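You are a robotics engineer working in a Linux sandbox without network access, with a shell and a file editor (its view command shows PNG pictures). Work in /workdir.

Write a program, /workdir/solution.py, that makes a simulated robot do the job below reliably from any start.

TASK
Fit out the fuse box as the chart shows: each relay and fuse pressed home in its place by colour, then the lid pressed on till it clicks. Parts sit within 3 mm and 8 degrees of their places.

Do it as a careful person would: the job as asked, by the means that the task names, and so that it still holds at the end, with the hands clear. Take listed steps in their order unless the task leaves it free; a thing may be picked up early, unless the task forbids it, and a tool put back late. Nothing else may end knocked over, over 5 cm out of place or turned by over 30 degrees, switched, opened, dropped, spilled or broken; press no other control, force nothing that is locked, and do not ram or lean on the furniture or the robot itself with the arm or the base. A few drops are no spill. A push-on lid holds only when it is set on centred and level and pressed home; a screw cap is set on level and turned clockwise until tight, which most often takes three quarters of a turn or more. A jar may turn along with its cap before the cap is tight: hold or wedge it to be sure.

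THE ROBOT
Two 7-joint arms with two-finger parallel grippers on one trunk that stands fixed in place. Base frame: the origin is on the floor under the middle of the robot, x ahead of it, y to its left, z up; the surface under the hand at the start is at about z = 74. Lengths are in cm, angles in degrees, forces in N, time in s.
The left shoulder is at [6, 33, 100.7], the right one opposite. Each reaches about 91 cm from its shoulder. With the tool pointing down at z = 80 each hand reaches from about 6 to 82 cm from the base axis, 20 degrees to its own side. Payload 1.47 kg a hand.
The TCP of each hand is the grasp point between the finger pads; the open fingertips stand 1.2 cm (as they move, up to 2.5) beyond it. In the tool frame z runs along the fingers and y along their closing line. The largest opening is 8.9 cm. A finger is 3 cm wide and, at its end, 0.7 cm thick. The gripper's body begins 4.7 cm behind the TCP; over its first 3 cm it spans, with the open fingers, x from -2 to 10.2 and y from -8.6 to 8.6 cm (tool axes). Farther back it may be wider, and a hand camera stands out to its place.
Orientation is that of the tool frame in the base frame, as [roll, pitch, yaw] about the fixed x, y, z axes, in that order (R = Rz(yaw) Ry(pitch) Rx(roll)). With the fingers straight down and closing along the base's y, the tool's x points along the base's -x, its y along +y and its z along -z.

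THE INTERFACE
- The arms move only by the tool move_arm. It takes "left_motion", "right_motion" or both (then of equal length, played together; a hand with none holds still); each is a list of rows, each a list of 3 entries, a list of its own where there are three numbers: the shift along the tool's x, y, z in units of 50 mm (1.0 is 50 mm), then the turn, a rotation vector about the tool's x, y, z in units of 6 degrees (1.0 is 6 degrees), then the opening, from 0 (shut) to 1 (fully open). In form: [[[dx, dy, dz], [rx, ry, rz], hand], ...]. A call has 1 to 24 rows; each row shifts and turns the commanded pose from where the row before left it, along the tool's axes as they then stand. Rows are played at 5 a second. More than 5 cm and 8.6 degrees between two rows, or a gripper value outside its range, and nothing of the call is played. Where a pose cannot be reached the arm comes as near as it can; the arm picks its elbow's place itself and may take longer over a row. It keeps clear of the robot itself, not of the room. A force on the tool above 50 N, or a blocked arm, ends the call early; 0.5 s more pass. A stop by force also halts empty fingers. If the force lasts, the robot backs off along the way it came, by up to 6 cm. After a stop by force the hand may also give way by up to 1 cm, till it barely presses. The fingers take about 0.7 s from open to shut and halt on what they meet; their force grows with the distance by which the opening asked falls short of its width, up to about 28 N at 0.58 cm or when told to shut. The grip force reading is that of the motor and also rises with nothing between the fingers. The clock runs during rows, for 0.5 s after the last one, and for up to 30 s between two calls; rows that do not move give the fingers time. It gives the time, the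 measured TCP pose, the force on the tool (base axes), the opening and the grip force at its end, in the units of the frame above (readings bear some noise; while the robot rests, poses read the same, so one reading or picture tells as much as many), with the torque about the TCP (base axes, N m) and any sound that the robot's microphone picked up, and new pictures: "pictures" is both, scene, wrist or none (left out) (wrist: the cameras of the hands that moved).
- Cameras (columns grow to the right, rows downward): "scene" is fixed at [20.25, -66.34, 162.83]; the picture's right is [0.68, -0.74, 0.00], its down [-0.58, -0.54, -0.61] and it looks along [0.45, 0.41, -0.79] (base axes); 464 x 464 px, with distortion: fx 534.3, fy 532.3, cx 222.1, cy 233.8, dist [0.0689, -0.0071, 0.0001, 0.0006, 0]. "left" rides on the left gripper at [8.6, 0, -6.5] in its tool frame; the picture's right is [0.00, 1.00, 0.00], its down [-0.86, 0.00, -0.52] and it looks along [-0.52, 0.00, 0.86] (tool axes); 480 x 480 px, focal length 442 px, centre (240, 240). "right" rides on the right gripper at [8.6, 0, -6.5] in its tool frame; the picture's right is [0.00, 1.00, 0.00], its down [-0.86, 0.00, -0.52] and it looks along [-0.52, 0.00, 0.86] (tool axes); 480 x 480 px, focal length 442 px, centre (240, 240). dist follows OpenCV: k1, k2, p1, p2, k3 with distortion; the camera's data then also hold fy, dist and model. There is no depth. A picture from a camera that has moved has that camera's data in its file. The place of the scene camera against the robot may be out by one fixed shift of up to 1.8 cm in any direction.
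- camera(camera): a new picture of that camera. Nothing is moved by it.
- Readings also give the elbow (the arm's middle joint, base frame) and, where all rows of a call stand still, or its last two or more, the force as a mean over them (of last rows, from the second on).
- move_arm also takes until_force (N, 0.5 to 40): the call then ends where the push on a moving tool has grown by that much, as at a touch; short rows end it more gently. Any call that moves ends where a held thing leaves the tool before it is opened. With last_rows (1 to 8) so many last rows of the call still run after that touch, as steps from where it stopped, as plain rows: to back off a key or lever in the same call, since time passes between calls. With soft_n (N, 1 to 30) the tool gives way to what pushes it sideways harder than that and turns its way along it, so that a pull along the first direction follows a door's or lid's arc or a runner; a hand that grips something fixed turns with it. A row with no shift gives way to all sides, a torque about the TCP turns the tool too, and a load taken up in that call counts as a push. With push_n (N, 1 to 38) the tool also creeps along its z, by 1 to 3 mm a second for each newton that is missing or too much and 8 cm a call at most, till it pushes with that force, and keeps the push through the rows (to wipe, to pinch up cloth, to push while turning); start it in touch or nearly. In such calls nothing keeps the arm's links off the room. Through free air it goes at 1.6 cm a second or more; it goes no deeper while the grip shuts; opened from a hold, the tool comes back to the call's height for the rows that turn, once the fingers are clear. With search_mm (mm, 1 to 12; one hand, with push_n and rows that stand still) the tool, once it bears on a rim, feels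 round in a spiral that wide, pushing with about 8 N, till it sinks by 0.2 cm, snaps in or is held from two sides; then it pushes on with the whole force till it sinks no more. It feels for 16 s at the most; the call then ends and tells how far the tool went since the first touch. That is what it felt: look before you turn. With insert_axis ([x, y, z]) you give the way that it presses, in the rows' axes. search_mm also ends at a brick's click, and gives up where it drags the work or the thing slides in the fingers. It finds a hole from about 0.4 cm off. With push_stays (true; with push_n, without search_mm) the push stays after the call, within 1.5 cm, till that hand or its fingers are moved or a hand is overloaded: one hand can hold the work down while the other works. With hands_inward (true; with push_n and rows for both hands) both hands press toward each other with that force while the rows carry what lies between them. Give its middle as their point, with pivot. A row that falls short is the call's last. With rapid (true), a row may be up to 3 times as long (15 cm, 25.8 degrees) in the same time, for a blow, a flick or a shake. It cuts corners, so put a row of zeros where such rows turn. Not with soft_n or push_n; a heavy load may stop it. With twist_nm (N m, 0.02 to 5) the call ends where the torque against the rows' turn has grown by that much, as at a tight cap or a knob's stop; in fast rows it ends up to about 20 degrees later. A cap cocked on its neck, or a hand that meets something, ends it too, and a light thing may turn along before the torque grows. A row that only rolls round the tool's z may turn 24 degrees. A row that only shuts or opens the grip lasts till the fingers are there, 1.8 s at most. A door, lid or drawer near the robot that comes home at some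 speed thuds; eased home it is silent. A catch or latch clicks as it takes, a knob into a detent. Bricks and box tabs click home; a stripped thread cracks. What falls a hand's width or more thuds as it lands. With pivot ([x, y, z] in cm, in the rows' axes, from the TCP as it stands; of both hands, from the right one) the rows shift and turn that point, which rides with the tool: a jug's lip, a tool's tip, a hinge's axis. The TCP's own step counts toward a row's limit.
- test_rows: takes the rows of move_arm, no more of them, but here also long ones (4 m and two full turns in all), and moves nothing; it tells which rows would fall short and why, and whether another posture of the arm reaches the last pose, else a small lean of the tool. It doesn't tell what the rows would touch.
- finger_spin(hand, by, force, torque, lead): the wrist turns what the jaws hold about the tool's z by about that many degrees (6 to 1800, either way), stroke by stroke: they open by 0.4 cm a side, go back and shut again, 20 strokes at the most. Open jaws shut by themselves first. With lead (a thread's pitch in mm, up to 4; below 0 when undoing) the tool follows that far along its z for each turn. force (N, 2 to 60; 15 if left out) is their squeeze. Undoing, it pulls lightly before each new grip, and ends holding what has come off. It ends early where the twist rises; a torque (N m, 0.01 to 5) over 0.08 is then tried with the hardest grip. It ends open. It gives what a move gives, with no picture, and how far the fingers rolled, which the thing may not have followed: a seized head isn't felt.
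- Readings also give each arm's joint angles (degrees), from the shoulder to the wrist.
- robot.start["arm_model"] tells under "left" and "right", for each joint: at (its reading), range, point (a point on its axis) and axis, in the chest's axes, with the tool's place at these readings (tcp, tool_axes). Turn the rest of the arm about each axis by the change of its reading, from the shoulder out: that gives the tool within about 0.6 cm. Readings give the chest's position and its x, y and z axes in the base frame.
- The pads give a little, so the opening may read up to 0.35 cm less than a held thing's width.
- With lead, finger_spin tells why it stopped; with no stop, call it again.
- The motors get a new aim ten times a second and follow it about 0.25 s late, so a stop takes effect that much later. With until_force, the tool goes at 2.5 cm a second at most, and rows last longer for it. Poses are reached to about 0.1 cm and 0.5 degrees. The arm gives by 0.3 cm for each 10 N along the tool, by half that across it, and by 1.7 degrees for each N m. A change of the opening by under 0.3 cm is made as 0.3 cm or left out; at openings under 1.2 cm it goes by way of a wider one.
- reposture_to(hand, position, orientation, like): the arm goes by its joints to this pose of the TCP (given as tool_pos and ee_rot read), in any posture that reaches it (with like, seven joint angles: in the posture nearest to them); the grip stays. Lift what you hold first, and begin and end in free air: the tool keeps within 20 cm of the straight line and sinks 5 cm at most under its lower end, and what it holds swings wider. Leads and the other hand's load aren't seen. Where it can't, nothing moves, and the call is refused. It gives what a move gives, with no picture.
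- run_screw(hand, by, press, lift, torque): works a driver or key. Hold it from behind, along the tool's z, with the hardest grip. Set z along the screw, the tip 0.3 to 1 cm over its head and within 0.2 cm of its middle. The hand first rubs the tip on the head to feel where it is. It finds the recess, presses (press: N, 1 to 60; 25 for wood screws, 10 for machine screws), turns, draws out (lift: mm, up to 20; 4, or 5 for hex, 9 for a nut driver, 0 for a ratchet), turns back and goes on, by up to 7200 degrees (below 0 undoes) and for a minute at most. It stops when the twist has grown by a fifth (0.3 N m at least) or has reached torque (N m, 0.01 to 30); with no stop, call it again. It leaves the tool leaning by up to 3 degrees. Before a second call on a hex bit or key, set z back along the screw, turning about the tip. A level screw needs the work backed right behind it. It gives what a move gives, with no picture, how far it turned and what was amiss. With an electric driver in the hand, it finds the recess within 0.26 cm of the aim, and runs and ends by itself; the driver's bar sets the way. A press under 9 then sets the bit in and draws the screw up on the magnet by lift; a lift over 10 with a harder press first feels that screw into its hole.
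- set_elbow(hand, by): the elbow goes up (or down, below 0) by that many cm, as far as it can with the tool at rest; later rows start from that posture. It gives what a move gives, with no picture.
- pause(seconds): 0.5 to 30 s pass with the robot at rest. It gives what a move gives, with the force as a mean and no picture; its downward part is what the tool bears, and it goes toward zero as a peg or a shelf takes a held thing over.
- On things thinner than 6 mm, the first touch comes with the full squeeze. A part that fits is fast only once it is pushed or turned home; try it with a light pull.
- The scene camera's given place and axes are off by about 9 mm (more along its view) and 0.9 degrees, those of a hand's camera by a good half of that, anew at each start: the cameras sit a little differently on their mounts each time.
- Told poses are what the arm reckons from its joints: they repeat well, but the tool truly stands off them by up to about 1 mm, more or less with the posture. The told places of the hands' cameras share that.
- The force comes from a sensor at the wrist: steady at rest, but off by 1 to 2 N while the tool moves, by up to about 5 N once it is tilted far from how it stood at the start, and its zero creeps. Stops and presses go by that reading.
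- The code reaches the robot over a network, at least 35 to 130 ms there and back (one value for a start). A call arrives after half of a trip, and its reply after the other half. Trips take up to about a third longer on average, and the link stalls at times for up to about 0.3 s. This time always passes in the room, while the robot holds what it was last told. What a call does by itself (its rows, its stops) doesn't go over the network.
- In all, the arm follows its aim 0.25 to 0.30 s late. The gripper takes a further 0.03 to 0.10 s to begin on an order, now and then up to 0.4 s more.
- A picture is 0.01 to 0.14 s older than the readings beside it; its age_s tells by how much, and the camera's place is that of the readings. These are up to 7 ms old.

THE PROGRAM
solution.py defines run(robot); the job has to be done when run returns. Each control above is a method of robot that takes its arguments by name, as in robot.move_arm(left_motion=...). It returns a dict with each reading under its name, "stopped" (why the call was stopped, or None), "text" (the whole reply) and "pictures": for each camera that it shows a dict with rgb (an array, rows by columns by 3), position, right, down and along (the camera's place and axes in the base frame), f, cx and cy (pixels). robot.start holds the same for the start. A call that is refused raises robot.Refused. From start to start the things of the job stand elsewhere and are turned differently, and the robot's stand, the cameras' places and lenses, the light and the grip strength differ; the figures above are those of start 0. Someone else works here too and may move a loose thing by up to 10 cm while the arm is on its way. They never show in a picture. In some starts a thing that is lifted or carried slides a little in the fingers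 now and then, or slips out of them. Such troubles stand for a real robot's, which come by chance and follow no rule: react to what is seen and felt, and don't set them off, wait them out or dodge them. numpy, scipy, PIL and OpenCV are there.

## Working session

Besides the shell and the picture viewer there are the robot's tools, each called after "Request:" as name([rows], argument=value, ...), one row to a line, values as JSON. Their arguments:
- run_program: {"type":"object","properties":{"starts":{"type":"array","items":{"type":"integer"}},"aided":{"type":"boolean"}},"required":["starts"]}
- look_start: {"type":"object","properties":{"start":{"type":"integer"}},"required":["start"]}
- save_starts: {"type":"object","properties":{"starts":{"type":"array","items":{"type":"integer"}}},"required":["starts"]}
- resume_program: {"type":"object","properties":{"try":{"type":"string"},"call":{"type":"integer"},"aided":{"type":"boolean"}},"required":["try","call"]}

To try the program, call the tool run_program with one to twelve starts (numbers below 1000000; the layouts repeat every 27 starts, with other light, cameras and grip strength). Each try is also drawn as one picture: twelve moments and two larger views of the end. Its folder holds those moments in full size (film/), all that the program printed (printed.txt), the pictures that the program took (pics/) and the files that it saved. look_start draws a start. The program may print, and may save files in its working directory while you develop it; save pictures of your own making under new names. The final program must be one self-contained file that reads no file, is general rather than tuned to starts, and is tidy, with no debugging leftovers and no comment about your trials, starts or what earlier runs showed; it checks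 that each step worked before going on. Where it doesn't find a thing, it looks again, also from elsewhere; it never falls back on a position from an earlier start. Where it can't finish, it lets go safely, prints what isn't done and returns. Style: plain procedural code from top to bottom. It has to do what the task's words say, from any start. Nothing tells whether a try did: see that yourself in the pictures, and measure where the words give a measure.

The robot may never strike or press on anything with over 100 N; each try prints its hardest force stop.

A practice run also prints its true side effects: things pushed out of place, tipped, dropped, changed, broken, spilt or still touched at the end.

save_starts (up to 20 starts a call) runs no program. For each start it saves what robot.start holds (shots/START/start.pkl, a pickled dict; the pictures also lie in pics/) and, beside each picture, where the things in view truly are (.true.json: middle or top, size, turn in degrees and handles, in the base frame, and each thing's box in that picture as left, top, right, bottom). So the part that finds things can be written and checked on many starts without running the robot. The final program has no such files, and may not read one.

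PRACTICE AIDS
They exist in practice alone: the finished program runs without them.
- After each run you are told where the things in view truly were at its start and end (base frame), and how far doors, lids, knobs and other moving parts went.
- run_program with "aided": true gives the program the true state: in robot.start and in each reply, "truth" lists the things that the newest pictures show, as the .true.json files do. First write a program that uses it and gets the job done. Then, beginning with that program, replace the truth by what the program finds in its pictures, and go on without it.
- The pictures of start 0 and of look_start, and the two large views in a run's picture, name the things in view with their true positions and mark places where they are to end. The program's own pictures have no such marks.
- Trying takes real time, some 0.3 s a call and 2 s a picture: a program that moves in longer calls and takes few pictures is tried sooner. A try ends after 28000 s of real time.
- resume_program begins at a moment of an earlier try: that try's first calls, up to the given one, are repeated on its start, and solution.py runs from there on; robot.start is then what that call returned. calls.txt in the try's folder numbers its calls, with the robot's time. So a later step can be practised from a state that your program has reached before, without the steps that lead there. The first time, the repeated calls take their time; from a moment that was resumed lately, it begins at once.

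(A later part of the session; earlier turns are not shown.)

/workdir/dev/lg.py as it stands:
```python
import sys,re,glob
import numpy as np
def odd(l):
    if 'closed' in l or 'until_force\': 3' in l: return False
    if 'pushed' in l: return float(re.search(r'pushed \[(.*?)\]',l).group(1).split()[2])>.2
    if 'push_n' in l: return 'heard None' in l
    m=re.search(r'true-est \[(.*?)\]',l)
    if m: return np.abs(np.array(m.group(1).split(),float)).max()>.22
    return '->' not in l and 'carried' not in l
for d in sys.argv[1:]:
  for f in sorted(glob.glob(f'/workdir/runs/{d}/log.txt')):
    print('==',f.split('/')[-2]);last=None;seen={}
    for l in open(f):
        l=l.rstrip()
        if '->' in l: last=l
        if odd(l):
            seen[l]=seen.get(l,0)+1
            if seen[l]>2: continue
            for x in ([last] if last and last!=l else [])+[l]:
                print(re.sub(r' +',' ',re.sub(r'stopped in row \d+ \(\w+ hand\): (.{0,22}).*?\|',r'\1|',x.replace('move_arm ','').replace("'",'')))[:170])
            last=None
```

Request:
run_program(starts=[1,2,3,5,6,7,9,25], aided=true)

```text
start 1: the program ran to its end; ended at 76 s after 52 calls; force stops 0; side effects: none; picture: runs/014_start1/film.png
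truly, at the start (base frame, cm): green fuse middle [54.2, 8.5, 76.1], turned 90.0 degrees; blue fuse middle [58.8, 4.9, 76.1], turned 90.0 degrees; yellow fuse middle [39.1, 6.8, 74.4], turned 97.0 degrees; red fuse middle [58.8, 8.5, 76.1], turned 90.0 degrees; orange fuse middle [44.2, -8.4, 74.4], turned 177.0 degrees; orange fuse middle [66.5, 21.9, 74.4], turned -112.0 degrees; green fuse middle [51.2, -2.4, 74.4], turned 89.0 degrees; blue fuse middle [58.8, 1.3, 76.1], turned 90.0 degrees; yellow fuse middle [44.2, 12.7, 74.4], turned -67.0 degrees; black relay middle [71.1, 2.7, 75.4], turned 101.0 degrees; grey relay middle [76.1, 18.1, 75.4], turned -135.0 degrees; white relay middle [64.9, 0.3, 75.4], turned -167.0 degrees; brown relay middle [69.4, 9.1, 75.4], turned -73.0 degrees; fuse box lid middle [52.9, -59.7, 77.1], turned 86.0 degrees; purple fuse middle [58.8, 12.1, 76.1], turned 90.0 degrees
truly, at the end (base frame, cm): green fuse middle [54.2, 8.5, 76.1], turned 90.0 degrees; blue fuse middle [58.8, 4.9, 76.1], turned 90.0 degrees; yellow fuse middle [39.1, 6.8, 74.4], turned 97.0 degrees; red fuse middle [58.8, 8.5, 76.1], turned 90.0 degrees; orange fuse middle [44.2, -8.4, 74.4], turned 177.0 degrees; orange fuse middle [66.5, 21.9, 74.4], turned -112.0 degrees; green fuse middle [51.2, -2.4, 74.4], turned 89.0 degrees; blue fuse middle [58.8, 1.3, 76.1], turned 90.0 degrees; yellow fuse middle [44.2, 12.7, 74.4], turned -67.0 degrees; black relay middle [71.1, 2.7, 75.4], turned 101.0 degrees; grey relay middle [76.1, 18.1, 75.4], turned -135.0 degrees; white relay middle [64.9, 0.3, 75.4], turned -167.0 degrees; brown relay middle [69.4, 9.1, 75.4], turned -73.0 degrees; fuse box lid middle [52.9, -59.7, 77.1], turned 86.0 degrees;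 purple fuse middle [58.8, 12.1, 76.1], turned 90.0 degrees
fitted 0 real 64 cpu 9

start 2: the program ran to its end; ended at 1052 s after 639 calls; force stops 0; side effects: none; picture: runs/014_start2/film.png
truly, at the start (base frame, cm): green fuse middle [54.2, 8.5, 76.1], turned 90.0 degrees; blue fuse middle [58.8, 4.9, 76.1], turned 90.0 degrees; yellow fuse middle [56.8, 20.8, 74.4], turned 93.0 degrees; red fuse middle [58.8, 8.5, 76.1], turned 90.0 degrees; orange fuse middle [43.3, -16.1, 74.4], turned -118.0 degrees; orange fuse middle [75.1, 8.5, 74.4], turned -126.0 degrees; green fuse middle [54.2, 4.9, 76.1], turned 90.0 degrees; blue fuse middle [57.6, -5.0, 74.6], turned 100.0 degrees; yellow fuse middle [54.2, 12.1, 76.1], turned 90.0 degrees; black relay middle [68.3, 4.5, 75.4], turned -45.0 degrees; grey relay middle [81.7, 19.8, 75.4], turned -78.0 degrees; white relay middle [72.5, -0.9, 75.4], turned -1.0 degrees; brown relay middle [72.8, 15.8, 75.4], turned 100.0 degrees; fuse box lid middle [68.5, -47.9, 77.1], turned 163.0 degrees; purple fuse middle [58.8, 12.1, 76.1], turned 90.0 degrees
truly, at the end (base frame, cm): green fuse middle [58.6, -12.8, 78.9], turned 90.0 degrees; yellow fuse middle [58.6, -20.0, 78.9], turned 90.0 degrees; red fuse middle [58.6, -23.6, 78.9], turned 90.0 degrees; orange fuse middle [58.6, -27.2, 78.9], turned 90.0 degrees; blue fuse middle [58.6, -16.4, 78.9], turned 90.0 degrees; brown relay middle [67.2, -27.5, 79.2], turned 90.0 degrees; fuse box lid middle [63.0, -20.0, 80.3], turned -90.0 degrees; purple fuse middle [58.8, 12.1, 76.1], turned 90.0 degrees
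fitted 14 real 907 cpu 112

start 3: the program ran to its end; ended at 89 s after 62 calls; force stops 0; side effects: none; picture: runs/014_start3/film.png
truly, at the start (base frame, cm): green fuse middle [59.2, 13.5, 76.1], turned 90.0 degrees; blue fuse middle [63.8, 9.9, 76.1], turned 90.0 degrees; yellow fuse middle [44.7, 19.0, 74.4], turned 36.0 degrees; red fuse middle [63.8, 13.5, 76.1], turned 90.0 degrees; orange fuse middle [45.8, -5.5, 74.4], turned 117.0 degrees; orange fuse middle [73.3, 22.2, 74.4], turned -78.0 degrees; green fuse middle [59.2, 9.9, 76.1], turned 90.0 degrees; blue fuse middle [63.0, 2.5, 74.4], turned 176.0 degrees; yellow fuse middle [59.2, 17.1, 76.1], turned 90.0 degrees; black relay middle [74.9, 10.2, 75.4], turned 167.0 degrees; grey relay middle [79.2, 20.2, 75.4], turned -11.0 degrees; white relay middle [81.3, -0.9, 75.4], turned -32.0 degrees; brown relay middle [71.3, 15.9, 75.9], turned 72.0 degrees; fuse box lid middle [59.2, -44.9, 77.1], turned -64.0 degrees; purple fuse middle [63.8, 17.1, 76.1], turned 90.0 degrees
truly, at the end (base frame, cm): yellow fuse middle [44.7, 19.0, 74.4], turned 36.0 degrees; orange fuse middle [73.3, 22.2, 74.4], turned -78.0 degrees; black relay middle [74.9, 10.2, 75.4], turned 167.0 degrees; grey relay middle [79.2, 20.2, 75.4], turned -11.0 degrees; white relay middle [81.3, -0.9, 75.4], turned -32.0 degrees; brown relay middle [71.3, 15.9, 75.9], turned 72.0 degrees; fuse box lid middle [59.2, -44.9, 77.1], turned -64.0 degrees
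fitted 0 real 75 cpu 9

start 5: the program ran to its end; ended at 977 s after 585 calls; force stops 0; side effects: none; picture: runs/014_start5/film.png
truly, at the start (base frame, cm): green fuse middle [59.2, 3.5, 76.1], turned 90.0 degrees; blue fuse middle [63.8, -0.1, 76.1], turned 90.0 degrees; yellow fuse middle [59.2, 10.7, 76.1], turned 90.0 degrees; red fuse middle [69.6, 1.4, 74.4], turned -74.0 degrees; orange fuse middle [58.9, -12.5, 74.8], turned 170.0 degrees; orange fuse middle [63.8, 10.7, 76.1], turned 90.0 degrees; green fuse middle [50.3, -12.8, 74.4], turned -73.0 degrees; blue fuse middle [53.4, -20.3, 74.4], turned 130.0 degrees; yellow fuse middle [42.2, 4.0, 74.4], turned 166.0 degrees; black relay middle [76.5, -0.8, 75.4], turned -26.0 degrees; grey relay middle [70.8, 10.3, 75.4], turned 57.0 degrees; white relay middle [76.2, -7.3, 75.4], turned 119.0 degrees; brown relay middle [81.7, 8.9, 75.4], turned 51.0 degrees; fuse box lid middle [78.7, -54.0, 77.1], turned -114.0 degrees; purple fuse middle [63.8, 7.1, 76.1], turned 90.0 degrees
truly, at the end (base frame, cm): red fuse middle [63.6, -28.6, 78.9], turned 90.0 degrees; orange fuse middle [63.6, -32.2, 78.9], turned 90.0 degrees; green fuse middle [63.6, -17.8, 78.9], turned 90.0 degrees; blue fuse middle [63.6, -21.4, 78.9], turned 90.0 degrees; yellow fuse middle [63.6, -25.0, 78.9], turned 90.0 degrees; fuse box lid middle [68.0, -25.0, 80.3], turned -90.0 degrees
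fitted 14 real 846 cpu 102

start 6: the program ran to its end; ended at 879 s after 513 calls; force stops 0; side effects: none; picture: runs/014_start6/film.png
truly, at the start (base frame, cm): green fuse middle [42.3, 18.6, 74.4], turned -171.0 degrees; blue fuse middle [63.8, 14.9, 76.1], turned 90.0 degrees; yellow fuse middle [59.2, 25.7, 76.1], turned 90.0 degrees; red fuse middle [63.8, 18.5, 76.1], turned 90.0 degrees; orange fuse middle [53.1, 6.7, 74.4], turned 49.0 degrees; orange fuse middle [63.8, 25.7, 76.1], turned 90.0 degrees; green fuse middle [59.2, 14.9, 76.1], turned 90.0 degrees; blue fuse middle [63.8, 11.3, 76.1], turned 90.0 degrees; yellow fuse middle [52.2, 29.4, 74.4], turned 141.0 degrees; black relay middle [73.8, 15.1, 75.9], turned 52.0 degrees; grey relay middle [66.2, 33.4, 75.4], turned 63.0 degrees; white relay middle [76.0, 7.9, 75.4], turned 13.0 degrees; brown relay middle [81.2, 14.0, 75.4], turned -111.0 degrees; fuse box lid middle [66.3, -48.7, 77.1], turned -131.0 degrees; purple fuse middle [63.8, 22.1, 76.1], turned 90.0 degrees
truly, at the end (base frame, cm): blue fuse middle [67.6, -11.8, 78.9], turned 90.0 degrees; yellow fuse middle [67.6, -15.4, 78.9], turned 90.0 degrees; red fuse middle [63.6, -13.6, 78.9], turned 90.0 degrees; orange fuse middle [63.6, -17.2, 78.9], turned 90.0 degrees; green fuse middle [67.6, -8.2, 78.9], turned 90.0 degrees; yellow fuse middle [63.6, -10.0, 78.9], turned 90.0 degrees; grey relay middle [72.2, -7.5, 79.2], turned 90.0 degrees; white relay middle [72.2, -12.5, 79.2], turned 90.0 degrees; brown relay middle [72.2, -17.5, 79.2], turned 90.0 degrees; fuse box lid middle [68.0, -10.0, 80.3], turned -90.0 degrees; purple fuse middle [63.8, 22.1, 76.1], turned 90.0 degrees
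fitted 14 real 775 cpu 94

start 7: the program ran to its end; ended at 1097 s after 627 calls; force stops 2, the hardest at 50 N; side effects: none; picture: runs/014_start7/film.png
truly, at the start (base frame, cm): green fuse middle [44.2, 3.2, 74.4], turned 117.0 degrees; blue fuse middle [58.8, 14.9, 76.1], turned 90.0 degrees; yellow fuse middle [54.2, 25.7, 76.1], turned 90.0 degrees; red fuse middle [68.5, 16.3, 74.4], turned 16.0 degrees; orange fuse middle [48.8, -6.3, 74.4], turned -176.0 degrees; orange fuse middle [66.7, 28.7, 74.4], turned 142.0 degrees; green fuse middle [50.9, 0.3, 74.4], turned -40.0 degrees; blue fuse middle [61.2, 4.1, 75.0], turned 28.0 degrees; yellow fuse middle [54.2, 22.1, 76.1], turned 90.0 degrees; black relay middle [80.0, 4.5, 75.4], turned 56.0 degrees; grey relay middle [68.3, 22.9, 75.9], turned 83.0 degrees; white relay middle [81.4, -3.0, 75.4], turned -5.0 degrees; brown relay middle [73.0, 9.7, 75.4], turned 158.0 degrees; fuse box lid middle [58.1, -41.6, 77.1], turned -166.0 degrees; purple fuse middle [58.8, 22.1, 76.1], turned 90.0 degrees
truly, at the end (base frame, cm): orange fuse middle [58.6, -17.2, 78.9], turned 90.0 degrees; fuse box lid middle [63.0, -10.0, 80.3], turned -90.0 degrees
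fitted 14 real 938 cpu 117

start 9: the program ran to its end; ended at 937 s after 561 calls; force stops 1, the hardest at 63 N; side effects: none; picture: runs/014_start9/film.png
truly, at the start (base frame, cm): green fuse middle [41.5, 11.3, 74.4], turned -134.0 degrees; blue fuse middle [58.8, 14.9, 76.1], turned 90.0 degrees; yellow fuse middle [41.1, 21.9, 74.4], turned -139.0 degrees; red fuse middle [58.8, 18.5, 76.1], turned 90.0 degrees; orange fuse middle [47.1, 3.0, 74.4], turned 82.0 degrees; orange fuse middle [69.3, 33.4, 74.4], turned 169.0 degrees; green fuse middle [47.5, 16.0, 74.4], turned 121.0 degrees; blue fuse middle [58.8, 11.3, 76.1], turned 90.0 degrees; yellow fuse middle [56.4, 34.1, 74.4], turned -107.0 degrees; black relay middle [78.2, 12.0, 75.4], turned -63.0 degrees; grey relay middle [78.9, 29.1, 75.4], turned -141.0 degrees; white relay middle [68.5, 11.8, 75.4], turned 19.0 degrees; brown relay middle [69.1, 19.3, 75.4], turned 64.0 degrees; fuse box lid middle [56.7, -44.5, 77.1], turned -159.0 degrees; purple fuse middle [58.8, 22.1, 76.1], turned 90.0 degrees
truly, at the end (base frame, cm): orange fuse middle [58.6, -17.2, 78.9], turned 90.0 degrees; fuse box lid middle [63.0, -10.0, 80.3], turned -90.0 degrees; purple fuse middle [58.8, 22.1, 76.1], turned 90.0 degrees
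fitted 14 real 803 cpu 77

start 25: the program ran to its end; ended at 1276 s after 722 calls; force stops 2, the hardest at 85 N; side effects: none; picture: runs/014_start25/film.png
truly, at the start (base frame, cm): green fuse middle [64.2, 3.5, 76.1], turned 90.0 degrees; blue fuse middle [68.8, -0.1, 76.1], turned 90.0 degrees; yellow fuse middle [64.2, 10.7, 76.1], turned 90.0 degrees; red fuse middle [68.8, 3.5, 76.1], turned 90.0 degrees; orange fuse middle [57.5, -19.6, 74.4], turned -145.0 degrees; orange fuse middle [68.8, 10.7, 76.1], turned 90.0 degrees; green fuse middle [52.1, -9.9, 74.4], turned -101.0 degrees; blue fuse middle [68.8, -10.2, 74.8], turned 99.0 degrees; yellow fuse middle [62.3, -10.2, 74.4], turned 14.0 degrees; black relay middle [79.7, -1.7, 75.4], turned -132.0 degrees; grey relay middle [75.4, 15.6, 75.4], turned 128.0 degrees; white relay middle [85.8, -13.8, 75.4], turned -23.0 degrees; brown relay middle [86.1, 2.4, 75.4], turned 74.0 degrees; fuse box lid middle [75.6, -63.8, 77.1], turned -128.0 degrees
truly, at the end (base frame, cm): red fuse middle [68.6, -28.6, 78.9], turned 90.0 degrees; orange fuse middle [68.6, -32.2, 78.9], turned 90.0 degrees; yellow fuse middle [68.6, -25.0, 78.9], turned 90.0 degrees; fuse box lid middle [73.0, -25.0, 80.3], turned -90.0 degrees
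fitted 14 real 1065 cpu 130
```

```bash
cd /workdir && sed -i "s/    if 'closed' in l or 'until_force\\\\': 3' in l: return False/    if 'closed' in l or re.search(r\"until_force.: [34]|tips .* True|True 15|it sank.*F [0-9] \",l): return False/; s/>.2$/>.65 and 'lid' not in last/; s/if 'push_n' in l: return 'heard None' in l/if 'push_n' in l: return 'heard None' in l or 'limit' in l/" dev/lg.py && python dev/lg.py '014_*' | cut -c1-150
```

```text
== 014_start1
the right camera does not see the boxs slots
== 014_start2
[194 c124] R2 grey flat [81.54 20.23 75.4 ] true-est [0.04 0.13 0. ] tilt 90 yaw -0 -> set_down left cost 5.9 tilt 50 open 4.6 cpu 1 v30 k120
[214 c136] carried 2.8 true-est [-0. 0.07 -0.34] tilt 1 yaw 0 v32
[292 c184] R3 white upright [44.97 0.04 76.43] true-est [ 0.03 -0.04 0.05] tilt 0 yaw -1 -> fit_in right cost 1.3 tilt -0 open 4.0 cpu 0 v39 k180
[332 c198] {push_n: 30, search_mm: 4} None | heard None F 17 [[0.04, 0.02, -0.3]]
[352 c211] R4 brown flat [72.93 15.21 75.4 ] true-est [-0.03 0.02 0. ] tilt 90 yaw -0 -> set_down right cost 7.0 tilt 50 open 4.9 cpu 1 v42 k207
R4: the right hand has no proper grip on the brown relay
[374 c222] R4 brown flat [72.9 15.22 75.4 ] true-est [0.01 0.01 0. ] tilt 90 yaw -0 -> set_down right cost 7.2 tilt 55 open 4.9 cpu 1 v43 k218
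R4: the right hand has no proper grip on the brown relay
[398 c234] R4 brown flat [72.91 15.31 75.4 ] true-est [-0.02 0.02 0. ] tilt 90 yaw 0 -> set_down right cost 7.3 tilt 55 open 4.6 cpu 1 v44 k230
[416 c246] carried 3.04 true-est [-0.34 0.07 -0.09] tilt 13 yaw 0 v46
[561 c337] F6 orange flat [ 43.58 -15.57 74.41] true-est [0.01 0.03 0.03] tilt 87 yaw -0 -> hand_over left cost 3.9 tilt 0 open 4.1 cpu 0 v62 k334
[576 c346] refused reposture_to left [ 54. 39. -1. 88. 0. 52. 116.] [ 15. 9. 12. 140. 77. 36. -131.] [ 43. -17. 81.] [42. 5. 82.]
[577 c348] refused reposture_to left [ 54. 36. -1. 87. 0. 57. 116.] [ 19. 3. 8. 141. 71. 39. -122.] [ 43. -17. 85.] [42. 5. 86.]
[761 c455] F2 blue flat [57.43 -4.33 74.41] true-est [ 0.06 -0.05 0.23] tilt 95 yaw -180 -> set_down left cost 1.4 tilt 0 open 4.1 cpu 2 v79 k451
== 014_start25
[313 c182] R2 grey upright [46.96 0.05 76.43] true-est [ 0.04 -0.05 0.05] tilt 0 yaw 0 -> fit_in right cost 0.7 tilt 10 open 4.0 cpu 0 v39 k178
[355 c205] {push_n: 38} the force on the tool | heard snap F 7 []
[361 c210] R3 white flat [ 85.26 -13.65 75.4 ] true-est [0.01 0.07 0. ] tilt 90 yaw -0 -> set_down right cost 4.6 tilt 25 open 4.9 cpu 6 v42 k207
R3: the right hand has no proper grip on the white relay
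[380 c219] R3 white flat [ 85.24 -13.62 75.4 ] true-est [0.03 0.13 0. ] tilt 90 yaw 0 -> set_down right cost 4.7 tilt 30 open 4.6 cpu 6 v43 k216
[399 c228] carried 2.79 true-est [-0.42 -0.08 -0.05] tilt 90 yaw -66 v45
[413 c236] R3 white flat [46.54 0.07 75.4 ] true-est [ 0.01 -0.15 0. ] tilt 90 yaw -0 -> set_down left cost 5.4 tilt -30 open 4.0 cpu 4 v46 k232
R3: a pose is out of the left hands reach
[478 c275] R3 white upright [47.09 -0.02 76.43] true-est [ 0.01 -0.08 0.05] tilt 0 yaw 0 -> fit_in right cost 0.6 tilt 5 open 4.0 cpu 0 v52 k271
[524 c297] {push_n: 38} the force on the tool | heard snap F 0 []
[535 c303] R4 brown flat [86. 1.96 75.4 ] true-est [-0.06 -0.12 0. ] tilt 90 yaw 0 -> set_down right cost 7.5 tilt 55 open 4.9 cpu 1 v55 k299
R4: the right hand has no proper grip on the brown relay
[558 c315] R4 brown flat [85.91 2.09 75.4 ] true-est [ 0.02 -0.14 0. ] tilt 90 yaw 0 -> set_down right cost 8.4 tilt 55 open 4.9 cpu 1 v56 k311
R4: the right hand has no proper grip on the brown relay
[626 c349] R4 brown flat [85.61 2.67 75.4 ] true-est [-0.01 -0.11 0. ] tilt 90 yaw 0 -> set_down right cost 7.6 tilt 50 open 4.9 cpu 1 v59 k345
[649 c362] carried 3.12 true-est [-0.12 0.38 -0.25] tilt 16 yaw 0 v61
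[662 c370] R4 brown upright [47.03 1.04 76.43] true-est [-0.03 -0.14 0.05] tilt 0 yaw 0 -> fit_in right cost 2.3 tilt 5 open 4.0 cpu 0 v62 k366
[684 c381] carried 2.79 true-est [ 0.15 0.1 -0.26] tilt 0 yaw 0 v64Traceback (most recent call last):
  File "/workdir/dev/lg.py", line 16, in <module>
    if odd(l):
       ~~~^^^
  File "/workdir/dev/lg.py", line 5, in odd
    if 'pushed' in l: return float(re.search(r'pushed \[(.*?)\]',l).group(1).split()[2])>.65 and 'lid' not in last
                                                                                                 ^^^^^^^^^^^^^^^^^
TypeError: argument of type 'NoneType' is not iterable
```

```bash
cd /workdir && ls && cat mk.sh && wc -l src/*.py && cat src/a_head.py src/b_geom.py src/c_arm.py
```

```text
__pycache__
dev
mk.sh
pics
runs
shots
solution.py
src
start0
v
#!/bin/bash
# mk.sh [final | dev | extra] [more dev files]
cd /workdir; cat src/*.py > solution.py
if [ "$1" != final ]; then cat dev/wrap.py >> solution.py; echo "EXTRA=$([ "$1" = extra ] && echo True || echo False)" >> solution.py; shift; for f in "$@"; do cat $f >> solution.py; done; fi
python -m py_compile solution.py && wc -l solution.py
   67 src/a_head.py
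   94 src/b_geom.py
  251 src/c_arm.py
  188 src/d_cam.py
  292 src/e_parts.py
   90 src/f_box.py
  181 src/g_plan.py
  169 src/h_hand.py
  123 src/i_main.py
 1455 total
"""Fits out a fuse box as its chart shows and presses the lid on.

Lengths are in cm and angles in degrees. A pose is a 4 x 4 matrix. A part's own frame lies in the
middle of the underside of its body, with z toward its top and x as the box's x once it is fitted.
"""
from functools import cache, partial
from itertools import product
from types import SimpleNamespace

import cv2
import numpy as np
from scipy.ndimage import gaussian_filter1d
from scipy.optimize import least_squares
from scipy.spatial.transform import Rotation

OTHER = {"left": "right", "right": "left"}
SIDE = {"left": 1, "right": -1}
FULL_OPENING = 8.9

# The box's frame lies in the middle of its top face, with x from the fuse rows to the relay row.
BOX_HEIGHT = 4.4
LID_SEAT = 3.15
PLACES = {f"R{i + 1}": (4.2, 7.5 - 5.0 * i) for i in range(4)}
PLACES.update({f"F{i + 6}": (-0.4, 5.4 - 3.6 * i) for i in range(4)})
PLACES.update({f"F{i + 1}": (-4.4, 7.2 - 3.6 * i) for i in range(5)})
# The printed outlines of a place's slots: x, y and the half lengths along x and y.
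OUTLINES = {"F": [(-0.824, 0, 0.5, 0.17), (0.824, 0, 0.5, 0.17)],
            "R": [(0.835, 0, 0.15, 0.41), (-0.8, 0, 0.41, 0.15), (0, 0.836, 0.41, 0.15), (0, -0.836, 0.41, 0.15)]}
SLOTS = np.array([(x + dx, y + dy, a, b) for name, (x, y) in PLACES.items() for dx, dy, a, b in OUTLINES[name[0]]])

# Shapes are lists of blocks, each given by two opposite corners.
BOX_BODY = [((-6.9, -10.7, -4.4), (6.9, 10.7, 0))]
BOX_PLATE = [((-8.2, -14, -4.4), (8.2, 14, -4))]
BOX_STUDS = [((1.6, 10.7, -3.4), (3.2, 12.4, -1.6)), ((1.3, -13, -3.7), (3.5, -10.7, -1.3))]
BOX_BOLTS = [((x - 0.7, y - 0.7, -4), (x + 0.7, y + 0.7, -3.4)) for x in (-7.05, 7.05) for y in (-12.95, 12.95)]
BOX_SHAPE = BOX_BODY + BOX_PLATE + BOX_STUDS + BOX_BOLTS
RACK_HEIGHT = 1.7
RACK_BODY = [((-4.5, -9.2, -1.7), (4.5, 9.2, 0))]
RACK_SHAPE = RACK_BODY + [((-0.9, -10.6, -1.7), (0.9, 10.6, -1.3))]
# The chart's frame lies in the middle of its lower edge, with x up its face.
CHART_SHAPE = [((0, -21.3, -9), (31, 21.3, 0))]
CHART_LEAN = 60.5
CHART_PLACES = {name: (15.25 + 1.56 * x, 1.56 * y, 0) for name, (x, y) in PLACES.items()}

# What the fingers take a thing by, and what stands out from that.
BODY = {"fuse": [((-1.44, -0.33, 0), (1.44, 0.33, 1.85)), ((-1.46, -0.445, 1.8), (1.46, 0.445, 2.16))],
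        "relay": [((-1.4, -1.4, 0), (1.4, 1.4, 2.55))],
        "lid": [((-0.8, -3.5, 0), (0.8, 3.5, 1.8))]}
BELOW = {"fuse": [((-1.23, -0.04, -1.27), (-0.42, 0.04, 0)), ((0.42, -0.04, -1.27), (1.23, 0.04, 0))],
         "relay": [((-1, -1, -1.15), (1, 1, 0))],
         "lid": [((-7.35, -11.15, -4.4), (7.35, 11.15, 0))]}
# How far the fingertips stay above an upright body's underside, and how poor a grip along x, y and z is.
GRIP_FOOT = {"fuse": 0.7, "relay": 0.6, "lid": 0.2}
GRIP_COST = {"fuse": (0, 0, 3), "relay": (0, 0, 3), "lid": (0, 1, 0)}
# About how many more grips it takes before a thing that rests so can go to its place.
STEPS_LEFT = {"fuse": {"flat": 0, "on end": 1, "upright": 0.5, "upside down": 1},
              "relay": {"upright": 0, "flat": 1, "upside down": 2}, "lid": {"upright": 0}}
# The families of colour that are told apart pixel by pixel, and the kinds of part in each.
FAMILIES = {"green": ["fuse"], "blue": ["fuse"], "yellow": ["fuse"], "red": ["fuse"], "purple": ["fuse"],
            "rust": ["fuse", "relay"], "plain": ["relay"]}
SHADES = ["black", "grey", "white"]


class Setback(Exception):
    """A step did not work, so that the things have to be looked at anew."""


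# ---------------------------------------------------------------- geometry

def shift(x, y, z):
    pose = np.eye(4)
    pose[:3, 3] = x, y, z
    return pose


def spin(rotation_vector):
    pose = np.eye(4)
    pose[:3, :3] = cv2.Rodrigues(np.radians(np.asarray(rotation_vector, float)))[0]
    return pose


def about_x(angle):
    return spin((angle, 0, 0))


def about_y(angle):
    return spin((0, angle, 0))


def about_z(angle):
    return spin((0, 0, angle))


def nudge(six):
    """The pose of three shifts and a rotation vector."""
    return shift(*six[:3]) @ spin(six[3:])


def raised(pose, height):
    return shift(0, 0, height) @ pose


def turned_about(point, rotation_vector):
    return shift(*point) @ spin(rotation_vector) @ shift(*-point)


def inverse(pose):
    return np.linalg.inv(pose)


def apply(pose, points):
    return np.asarray(points, float) @ pose[:3, :3].T + pose[:3, 3]


def turn_between(first, second):
    """The rotation vector that leads from one pose to the other, in the first one's axes."""
    return Rotation.from_matrix(first[:3, :3].T @ second[:3, :3]).as_rotvec(degrees=True)


def heading(vector):
    return np.degrees(np.arctan2(vector[1], vector[0]))


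def wrap(angle):
    return (angle + 180) % 360 - 180


def length(vector):
    return float(np.linalg.norm(vector))


def corners(block):
    return np.array(list(product(*zip(*block))), float)


def skin(block, spacing):
    """Points spread over the surface of a block."""
    low, high = np.array(block, float)
    lines = [np.linspace(a, b, int(np.ceil((b - a) / spacing)) + 1) for a, b in zip(low, high)]
    points = np.stack(np.meshgrid(*lines), -1).reshape(-1, 3)
    return points[((points == low) | (points == high)).any(1)]


def solids_of(pose, shape):
    """A shape at a pose, as clearance takes it: each block's middle pose and its half sizes."""
    return [(pose @ shift(*np.mean(block, 0)), np.ptp(block, axis=0) / 2) for block in shape]


def clearance(points, solids, ample=20.0):
    """The least distance from the points to the solids, up to an ample one; below zero for a point within one."""
    least, low, high = ample, points.min(0), points.max(0)
    for pose, half in solids:
        if (np.maximum(low - pose[:3, 3], pose[:3, 3] - high) - np.abs(pose[:3, :3]) @ half).max() > max(least, 0):
            continue
        excess = np.abs((points - pose[:3, 3]) @ pose[:3, :3]) - half
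        deepest = np.maximum(np.maximum(excess[:, 0], excess[:, 1]), excess[:, 2]).min()
        if deepest < least:
            least = min(least, deepest if deepest < 0 else np.sqrt((np.maximum(excess, 0) ** 2).sum(1).min()))
    return least


# ---------------------------------------------------------------- the arms' shape and reach

POINTING_DOWN = about_x(180)


def fingertip(opening):
    """How far the fingertips stand beyond the TCP; they swing on links 5.47 cm long."""
    return np.sqrt(5.47 ** 2 - (opening / 2 - 0.9) ** 2) - 2.95


def finger_shape(opening):
    """Both fingers: pad, its backing, knuckle and outer link."""
    y, z = opening / 2, fingertip(opening)
    one = [((-1.5, y, z - 4), (1.5, y + 0.7, z)), ((-1, y, z - 4), (1, y + 1.25, z - 0.9)),
           ((-1.5, y + 0.3, z - 7), (1.5, y + 1.9, z - 3.7)), ((-0.7, y + 1.9, z - 8), (0.7, y + 4.9, z - 5.2))]
    return one + [((a[0], -b[1], a[2]), (b[0], -a[1], b[2])) for a, b in one]


# The gripper's body, the wrist, the camera, its stalk and the case at the back.
HAND_SHAPE = [((-2.9, -5.4, -8), (2.9, 5.4, -4.7)), ((-4.3, -5.6, -24), (4.3, 5.6, -8)),
              ((7.4, -1.6, -10), (11.1, 1.6, -5.7)), ((3.5, -0.8, -13), (8, 0.8, -8)),
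              ((-6, -1.9, -12), (-3, 1.9, -7.7))]
HAND_SKIN = np.vstack([skin(block, 1.8) for block in HAND_SHAPE])


@cache
def finger_skin(opening, spacing=0.5):
    return np.vstack([skin(block, spacing * (1 if i % 4 < 2 else 2)) for i, block in enumerate(finger_shape(opening))])


def chain(job, hand, angles):
    """The tool's pose and each joint's point and axis at these joint angles."""
    model = job.arm_model[hand]
    pose, points, axes = job.chest, [], []
    for point, axis, change in zip(np.array(model["point"]), np.array(model["axis"]), angles - model["at"]):
        points.append(apply(pose, point))
        axes.append(pose[:3, :3] @ axis)
        joint = spin(axis * change)
        joint[:3, 3] = point - joint[:3, :3] @ point
        pose = pose @ joint
    tool = shift(*model["tcp"])
    tool[:3, :3] = np.transpose(model["tool_axes"])
    return pose @ tool, np.array(points), np.array(axes)


def shoulder(job, hand):
    return apply(job.chest, job.arm_model[hand]["point"][0])


def twist_of(job, hand, poses):
    """About the last joint's turn at tool poses: zero where the camera is on the side away from the shoulder."""
    x, _, z, point = np.moveaxis(poses[..., :3, :], -1, 0)
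    level_x = x + x[..., 2:] / (1.001 - z[..., 2:]) * (z - (0, 0, 1))
    return wrap(heading(level_x.T) - heading((point - 12 * z - shoulder(job, hand)).T)).T


def awkwardness(job, hand, poses):
    """A quick measure of how hard tool poses are for the arm; endless where they are out of the question."""
    z = poses[..., :3, 2]
    wrist = poses[..., :3, 3] - 24.7 * z
    to_wrist = wrist - shoulder(job, hand)
    stretch = np.hypot((to_wrist * z).sum(-1), np.linalg.norm(np.cross(to_wrist, z), axis=-1) - 7.6)
    leeway = np.min([(64 - stretch) / 2, (stretch - 22) / 6, (np.hypot(wrist[..., 0], wrist[..., 1]) - 27) / 8], 0)
    tilt, twist = np.degrees(np.arccos(np.clip(-z[..., 2], -1, 1))), np.abs(twist_of(job, hand, poses))
    return np.where((leeway < 0) | (tilt > 66) | (twist > 160), np.inf,
                    (tilt / 40) ** 2 + (twist / 130) ** 4 + twist / 500 + np.maximum(0, 1 - leeway))


def posture(job, hand, pose, easy=None):
    """Joint angles that reach the pose, near the easy ones or else with the elbow up; None if there are none."""
    if easy is None:
        bearing = heading(apply(pose, (0, 0, -24.7)) - shoulder(job, hand))
        easy = np.array([-SIDE[hand] * bearing, 10, 0, 110, 0, 40, SIDE[hand] * twist_of(job, hand, pose)])
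    stiffness = (0.004 * np.array([0.3, 0.05, 0.5, 0.05, 0.5, 0.05, 0.1])) ** 2
    angles = easy
    for step in range(45):
        reached, points, axes = chain(job, hand, angles)
        miss = np.r_[pose[:3, 3] - reached[:3, 3], reached[:3, :3] @ turn_between(reached, pose) / 2]
        slope = np.vstack([np.radians(np.cross(axes, reached[:3, 3] - points)).T, axes.T / 2])
        damping = 0.02 * 0.5 ** step + 2e-5 + 1e-3 * min(length(miss), 3)
        change = np.linalg.solve(slope.T @ slope + np.diag(stiffness + damping),
                                 slope.T @ miss + stiffness * (easy - angles))
        if length(miss) < 0.03 and step > 11 and np.abs(change).max() < 1:
            break
        change *= min(1, 25 / np.abs(change).max())
        angles = np.clip(angles + change, [-160, -100, -120, 28, -160, -75, -166], [160, 105, 120, 149, 160, 140, 166])
    return angles if length(miss) < 0.1 else None


def arm_clearance(job, hand, angles, solids):
    """The room that the elbow, the forearm and the wrist have."""
    points = chain(job, hand, angles)[1]
    return clearance(np.vstack([np.linspace(points[3], points[5], 6), points[6]]), solids) - 8


def can_reach(job, hand, pose):
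    if awkwardness(job, hand, pose) == np.inf:
        return False
    angles = posture(job, hand, pose)
    return angles is not None and angles[3] < 147 and arm_clearance(job, hand, angles, obstacles(job)) > 1


def obstacles(job, but=None):
    """The solids of the table and of all that is known to be on it."""
    solids = [(shift(0, 0, job.table - 50), np.array([300, 300, 50]))]
    for pose, shape in ((job.box, BOX_SHAPE), (job.rack, RACK_SHAPE), (job.chart, CHART_SHAPE)):
        if pose is not None:
            solids += solids_of(pose, shape)
    for thing in job.loose + list(job.fitted.values()):
        if thing is not but:
            solids += solids_of(thing.pose, thing.shape)
    return solids


# ---------------------------------------------------------------- moving

def command(job, control, **arguments):
    """Calls one of the robot's controls and keeps its readings."""
    try:
        reply = getattr(job.robot, control)(**arguments)
    except job.robot.Refused as refusal:
        raise Setback(f"{control} was refused: {refusal}") from None
    job.readings.update(reply)
    job.clicked |= any(sound in str(reply.get("heard")) for sound in ("snap", "click"))
    return reply


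def tool_pose(job, hand):
    pose = shift(*job.readings[hand + "_tool_pos"])
    pose[:3, :3] = Rotation.from_euler("xyz", job.readings[hand + "_ee_rot"], degrees=True).as_matrix()
    return pose


def joint_angles(job, hand):
    return np.array(job.readings[hand + "_joint angles"])


def width(job, hand):
    return job.readings[hand + "_width"]


def play(job, hand, steps, **options):
    """Plays steps of a shift and a turn in the tool's axes, up to a stop."""
    rows = [[(np.array(move) / 5).tolist(), (np.array(turn) / 6).tolist(), job.opening[hand] / FULL_OPENING]
            for move, turn in steps]
    for first in range(0, len(rows), 24):
        reply = command(job, "move_arm", **{hand + "_motion": rows[first:first + 24]}, **options)
        if reply["stopped"]:
            break
    return reply


STAND_STILL = [((0, 0, 0), (0, 0, 0))]


def set_opening(job, hand, opening):
    if opening != job.opening[hand]:
        job.opening[hand] = float(opening)
        play(job, hand, STAND_STILL * 2)


def glide(job, hand, goal, pace=2.0, **options):
    """Moves the tool along a straight line, by pace cm a row; tells whether it went unstopped."""
    start = tool_pose(job, hand)
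    way, turn = goal[:3, 3] - start[:3, 3], turn_between(start, goal)
    count = int(max(length(way) / pace, length(turn) / 6)) + 1
    steps = [(way @ (start @ spin(turn * i / count))[:3, :3] / count, turn / count) for i in range(count)]
    return not play(job, hand, steps + STAND_STILL, **options)["stopped"]


def settle(job, hand, goal):
    """Takes out what a move has left of its way."""
    for _ in range(3):
        if length(tool_pose(job, hand)[:3, 3] - goal[:3, 3]) < 0.07:
            break
        glide(job, hand, goal, 0.5, until_force=8)
    if length(tool_pose(job, hand)[:3, 3] - goal[:3, 3]) > 0.3:
        raise Setback(f"the {hand} hand did not get to its place")


def carried_skin(job, hand):
    """Points on the hand and on what it holds, in the tool's frame."""
    points = [HAND_SKIN, finger_skin(round(width(job, hand), 1), 1.0)]
    if job.held[hand]:
        points += [apply(job.held[hand].in_hand, skin(block, 1.5)) for block in job.held[hand].shape]
    return np.vstack(points)


def swing_is_clear(job, hand, first, last):
    """Whether the straight way between two postures keeps off everything and hardly dips."""
    points, solids = carried_skin(job, hand), obstacles(job)
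    other_hand = solids_of(tool_pose(job, OTHER[hand]), HAND_SHAPE + finger_shape(width(job, OTHER[hand])))
    postures = np.linspace(first, last, int(np.abs(last - first).max() / 4) + 3)
    poses = np.array([chain(job, hand, angles)[0] for angles in postures])

    def room(pose):
        return clearance(apply(pose, points), solids + other_hand, 2.8)

    needed = max(0.6, min(room(poses[0]), room(poses[-1])) - 0.3)
    return (poses[:, 2, 3].min() > poses[[0, -1], 2, 3].min() - 3 and all(room(pose) > needed for pose in poses[1:])
            and all(arm_clearance(job, hand, angles, solids) > 0 for angles in postures[1::2]))


def legs(job, hand, first, last, splits=2):
    """Postures that lead to the last one with the tool near the straight line; none if something is in between."""
    if swing_is_clear(job, hand, first, last):
        return [last]
    between = (first + last) / 2
    halfway = chain(job, hand, between)[0]
    halfway[:3, 3] = (chain(job, hand, first)[0] + chain(job, hand, last)[0])[:3, 3] / 2
    middle = posture(job, hand, raised(halfway, splits), between) if splits else None
    before = [] if middle is None else legs(job, hand, first, middle, splits - 1)
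    after = before and legs(job, hand, middle, last, splits - 1)
    return after and before + after


def swing(job, hand, angles):
    """Goes to a posture by the joints; tells whether the robot found a way there."""
    pose = chain(job, hand, angles)[0]
    try:
        reply = command(job, "reposture_to", hand=hand, position=pose[:3, 3].tolist(), like=angles.tolist(),
                        orientation=Rotation.from_matrix(pose[:3, :3]).as_euler("xyz", degrees=True).tolist())
    except Setback:
        return False
    if reply["stopped"]:
        raise Setback(reply["stopped"])
    return True


def travel(job, hand, goal):
    """Goes to a pose in free air, by way of higher and nearer poses where something is in between."""
    last = posture(job, hand, goal)
    if last is None:
        raise Setback(f"a pose is out of the {hand} hand's reach")
    for up, back in ((0, 0), (4, 0), (8, 3), (13, 10), (18, 20)):
        above = [posture(job, hand, shift(-back * (pose[0, 3] > 55), 0, up) @ pose)
                 for pose in (tool_pose(job, hand), goal) if up]
        stops = [joint_angles(job, hand), *(angles for angles in above if angles is not None), last]
        route = [legs(job, hand, first, second) for first, second in zip(stops, stops[1:])]
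        if all(route) and all(swing(job, hand, angles) for stretch in route for angles in stretch):
            return
    raise Setback(f"the {hand} hand has no clear way")


def park(job, hand):
    """Takes a hand out of the other one's way."""
    rest = shift(40, 42 * SIDE[hand], job.table + 25) @ POINTING_DOWN
    if length(tool_pose(job, hand)[:3, 3] - rest[:3, 3]) > 2:
        travel(job, hand, rest)
```

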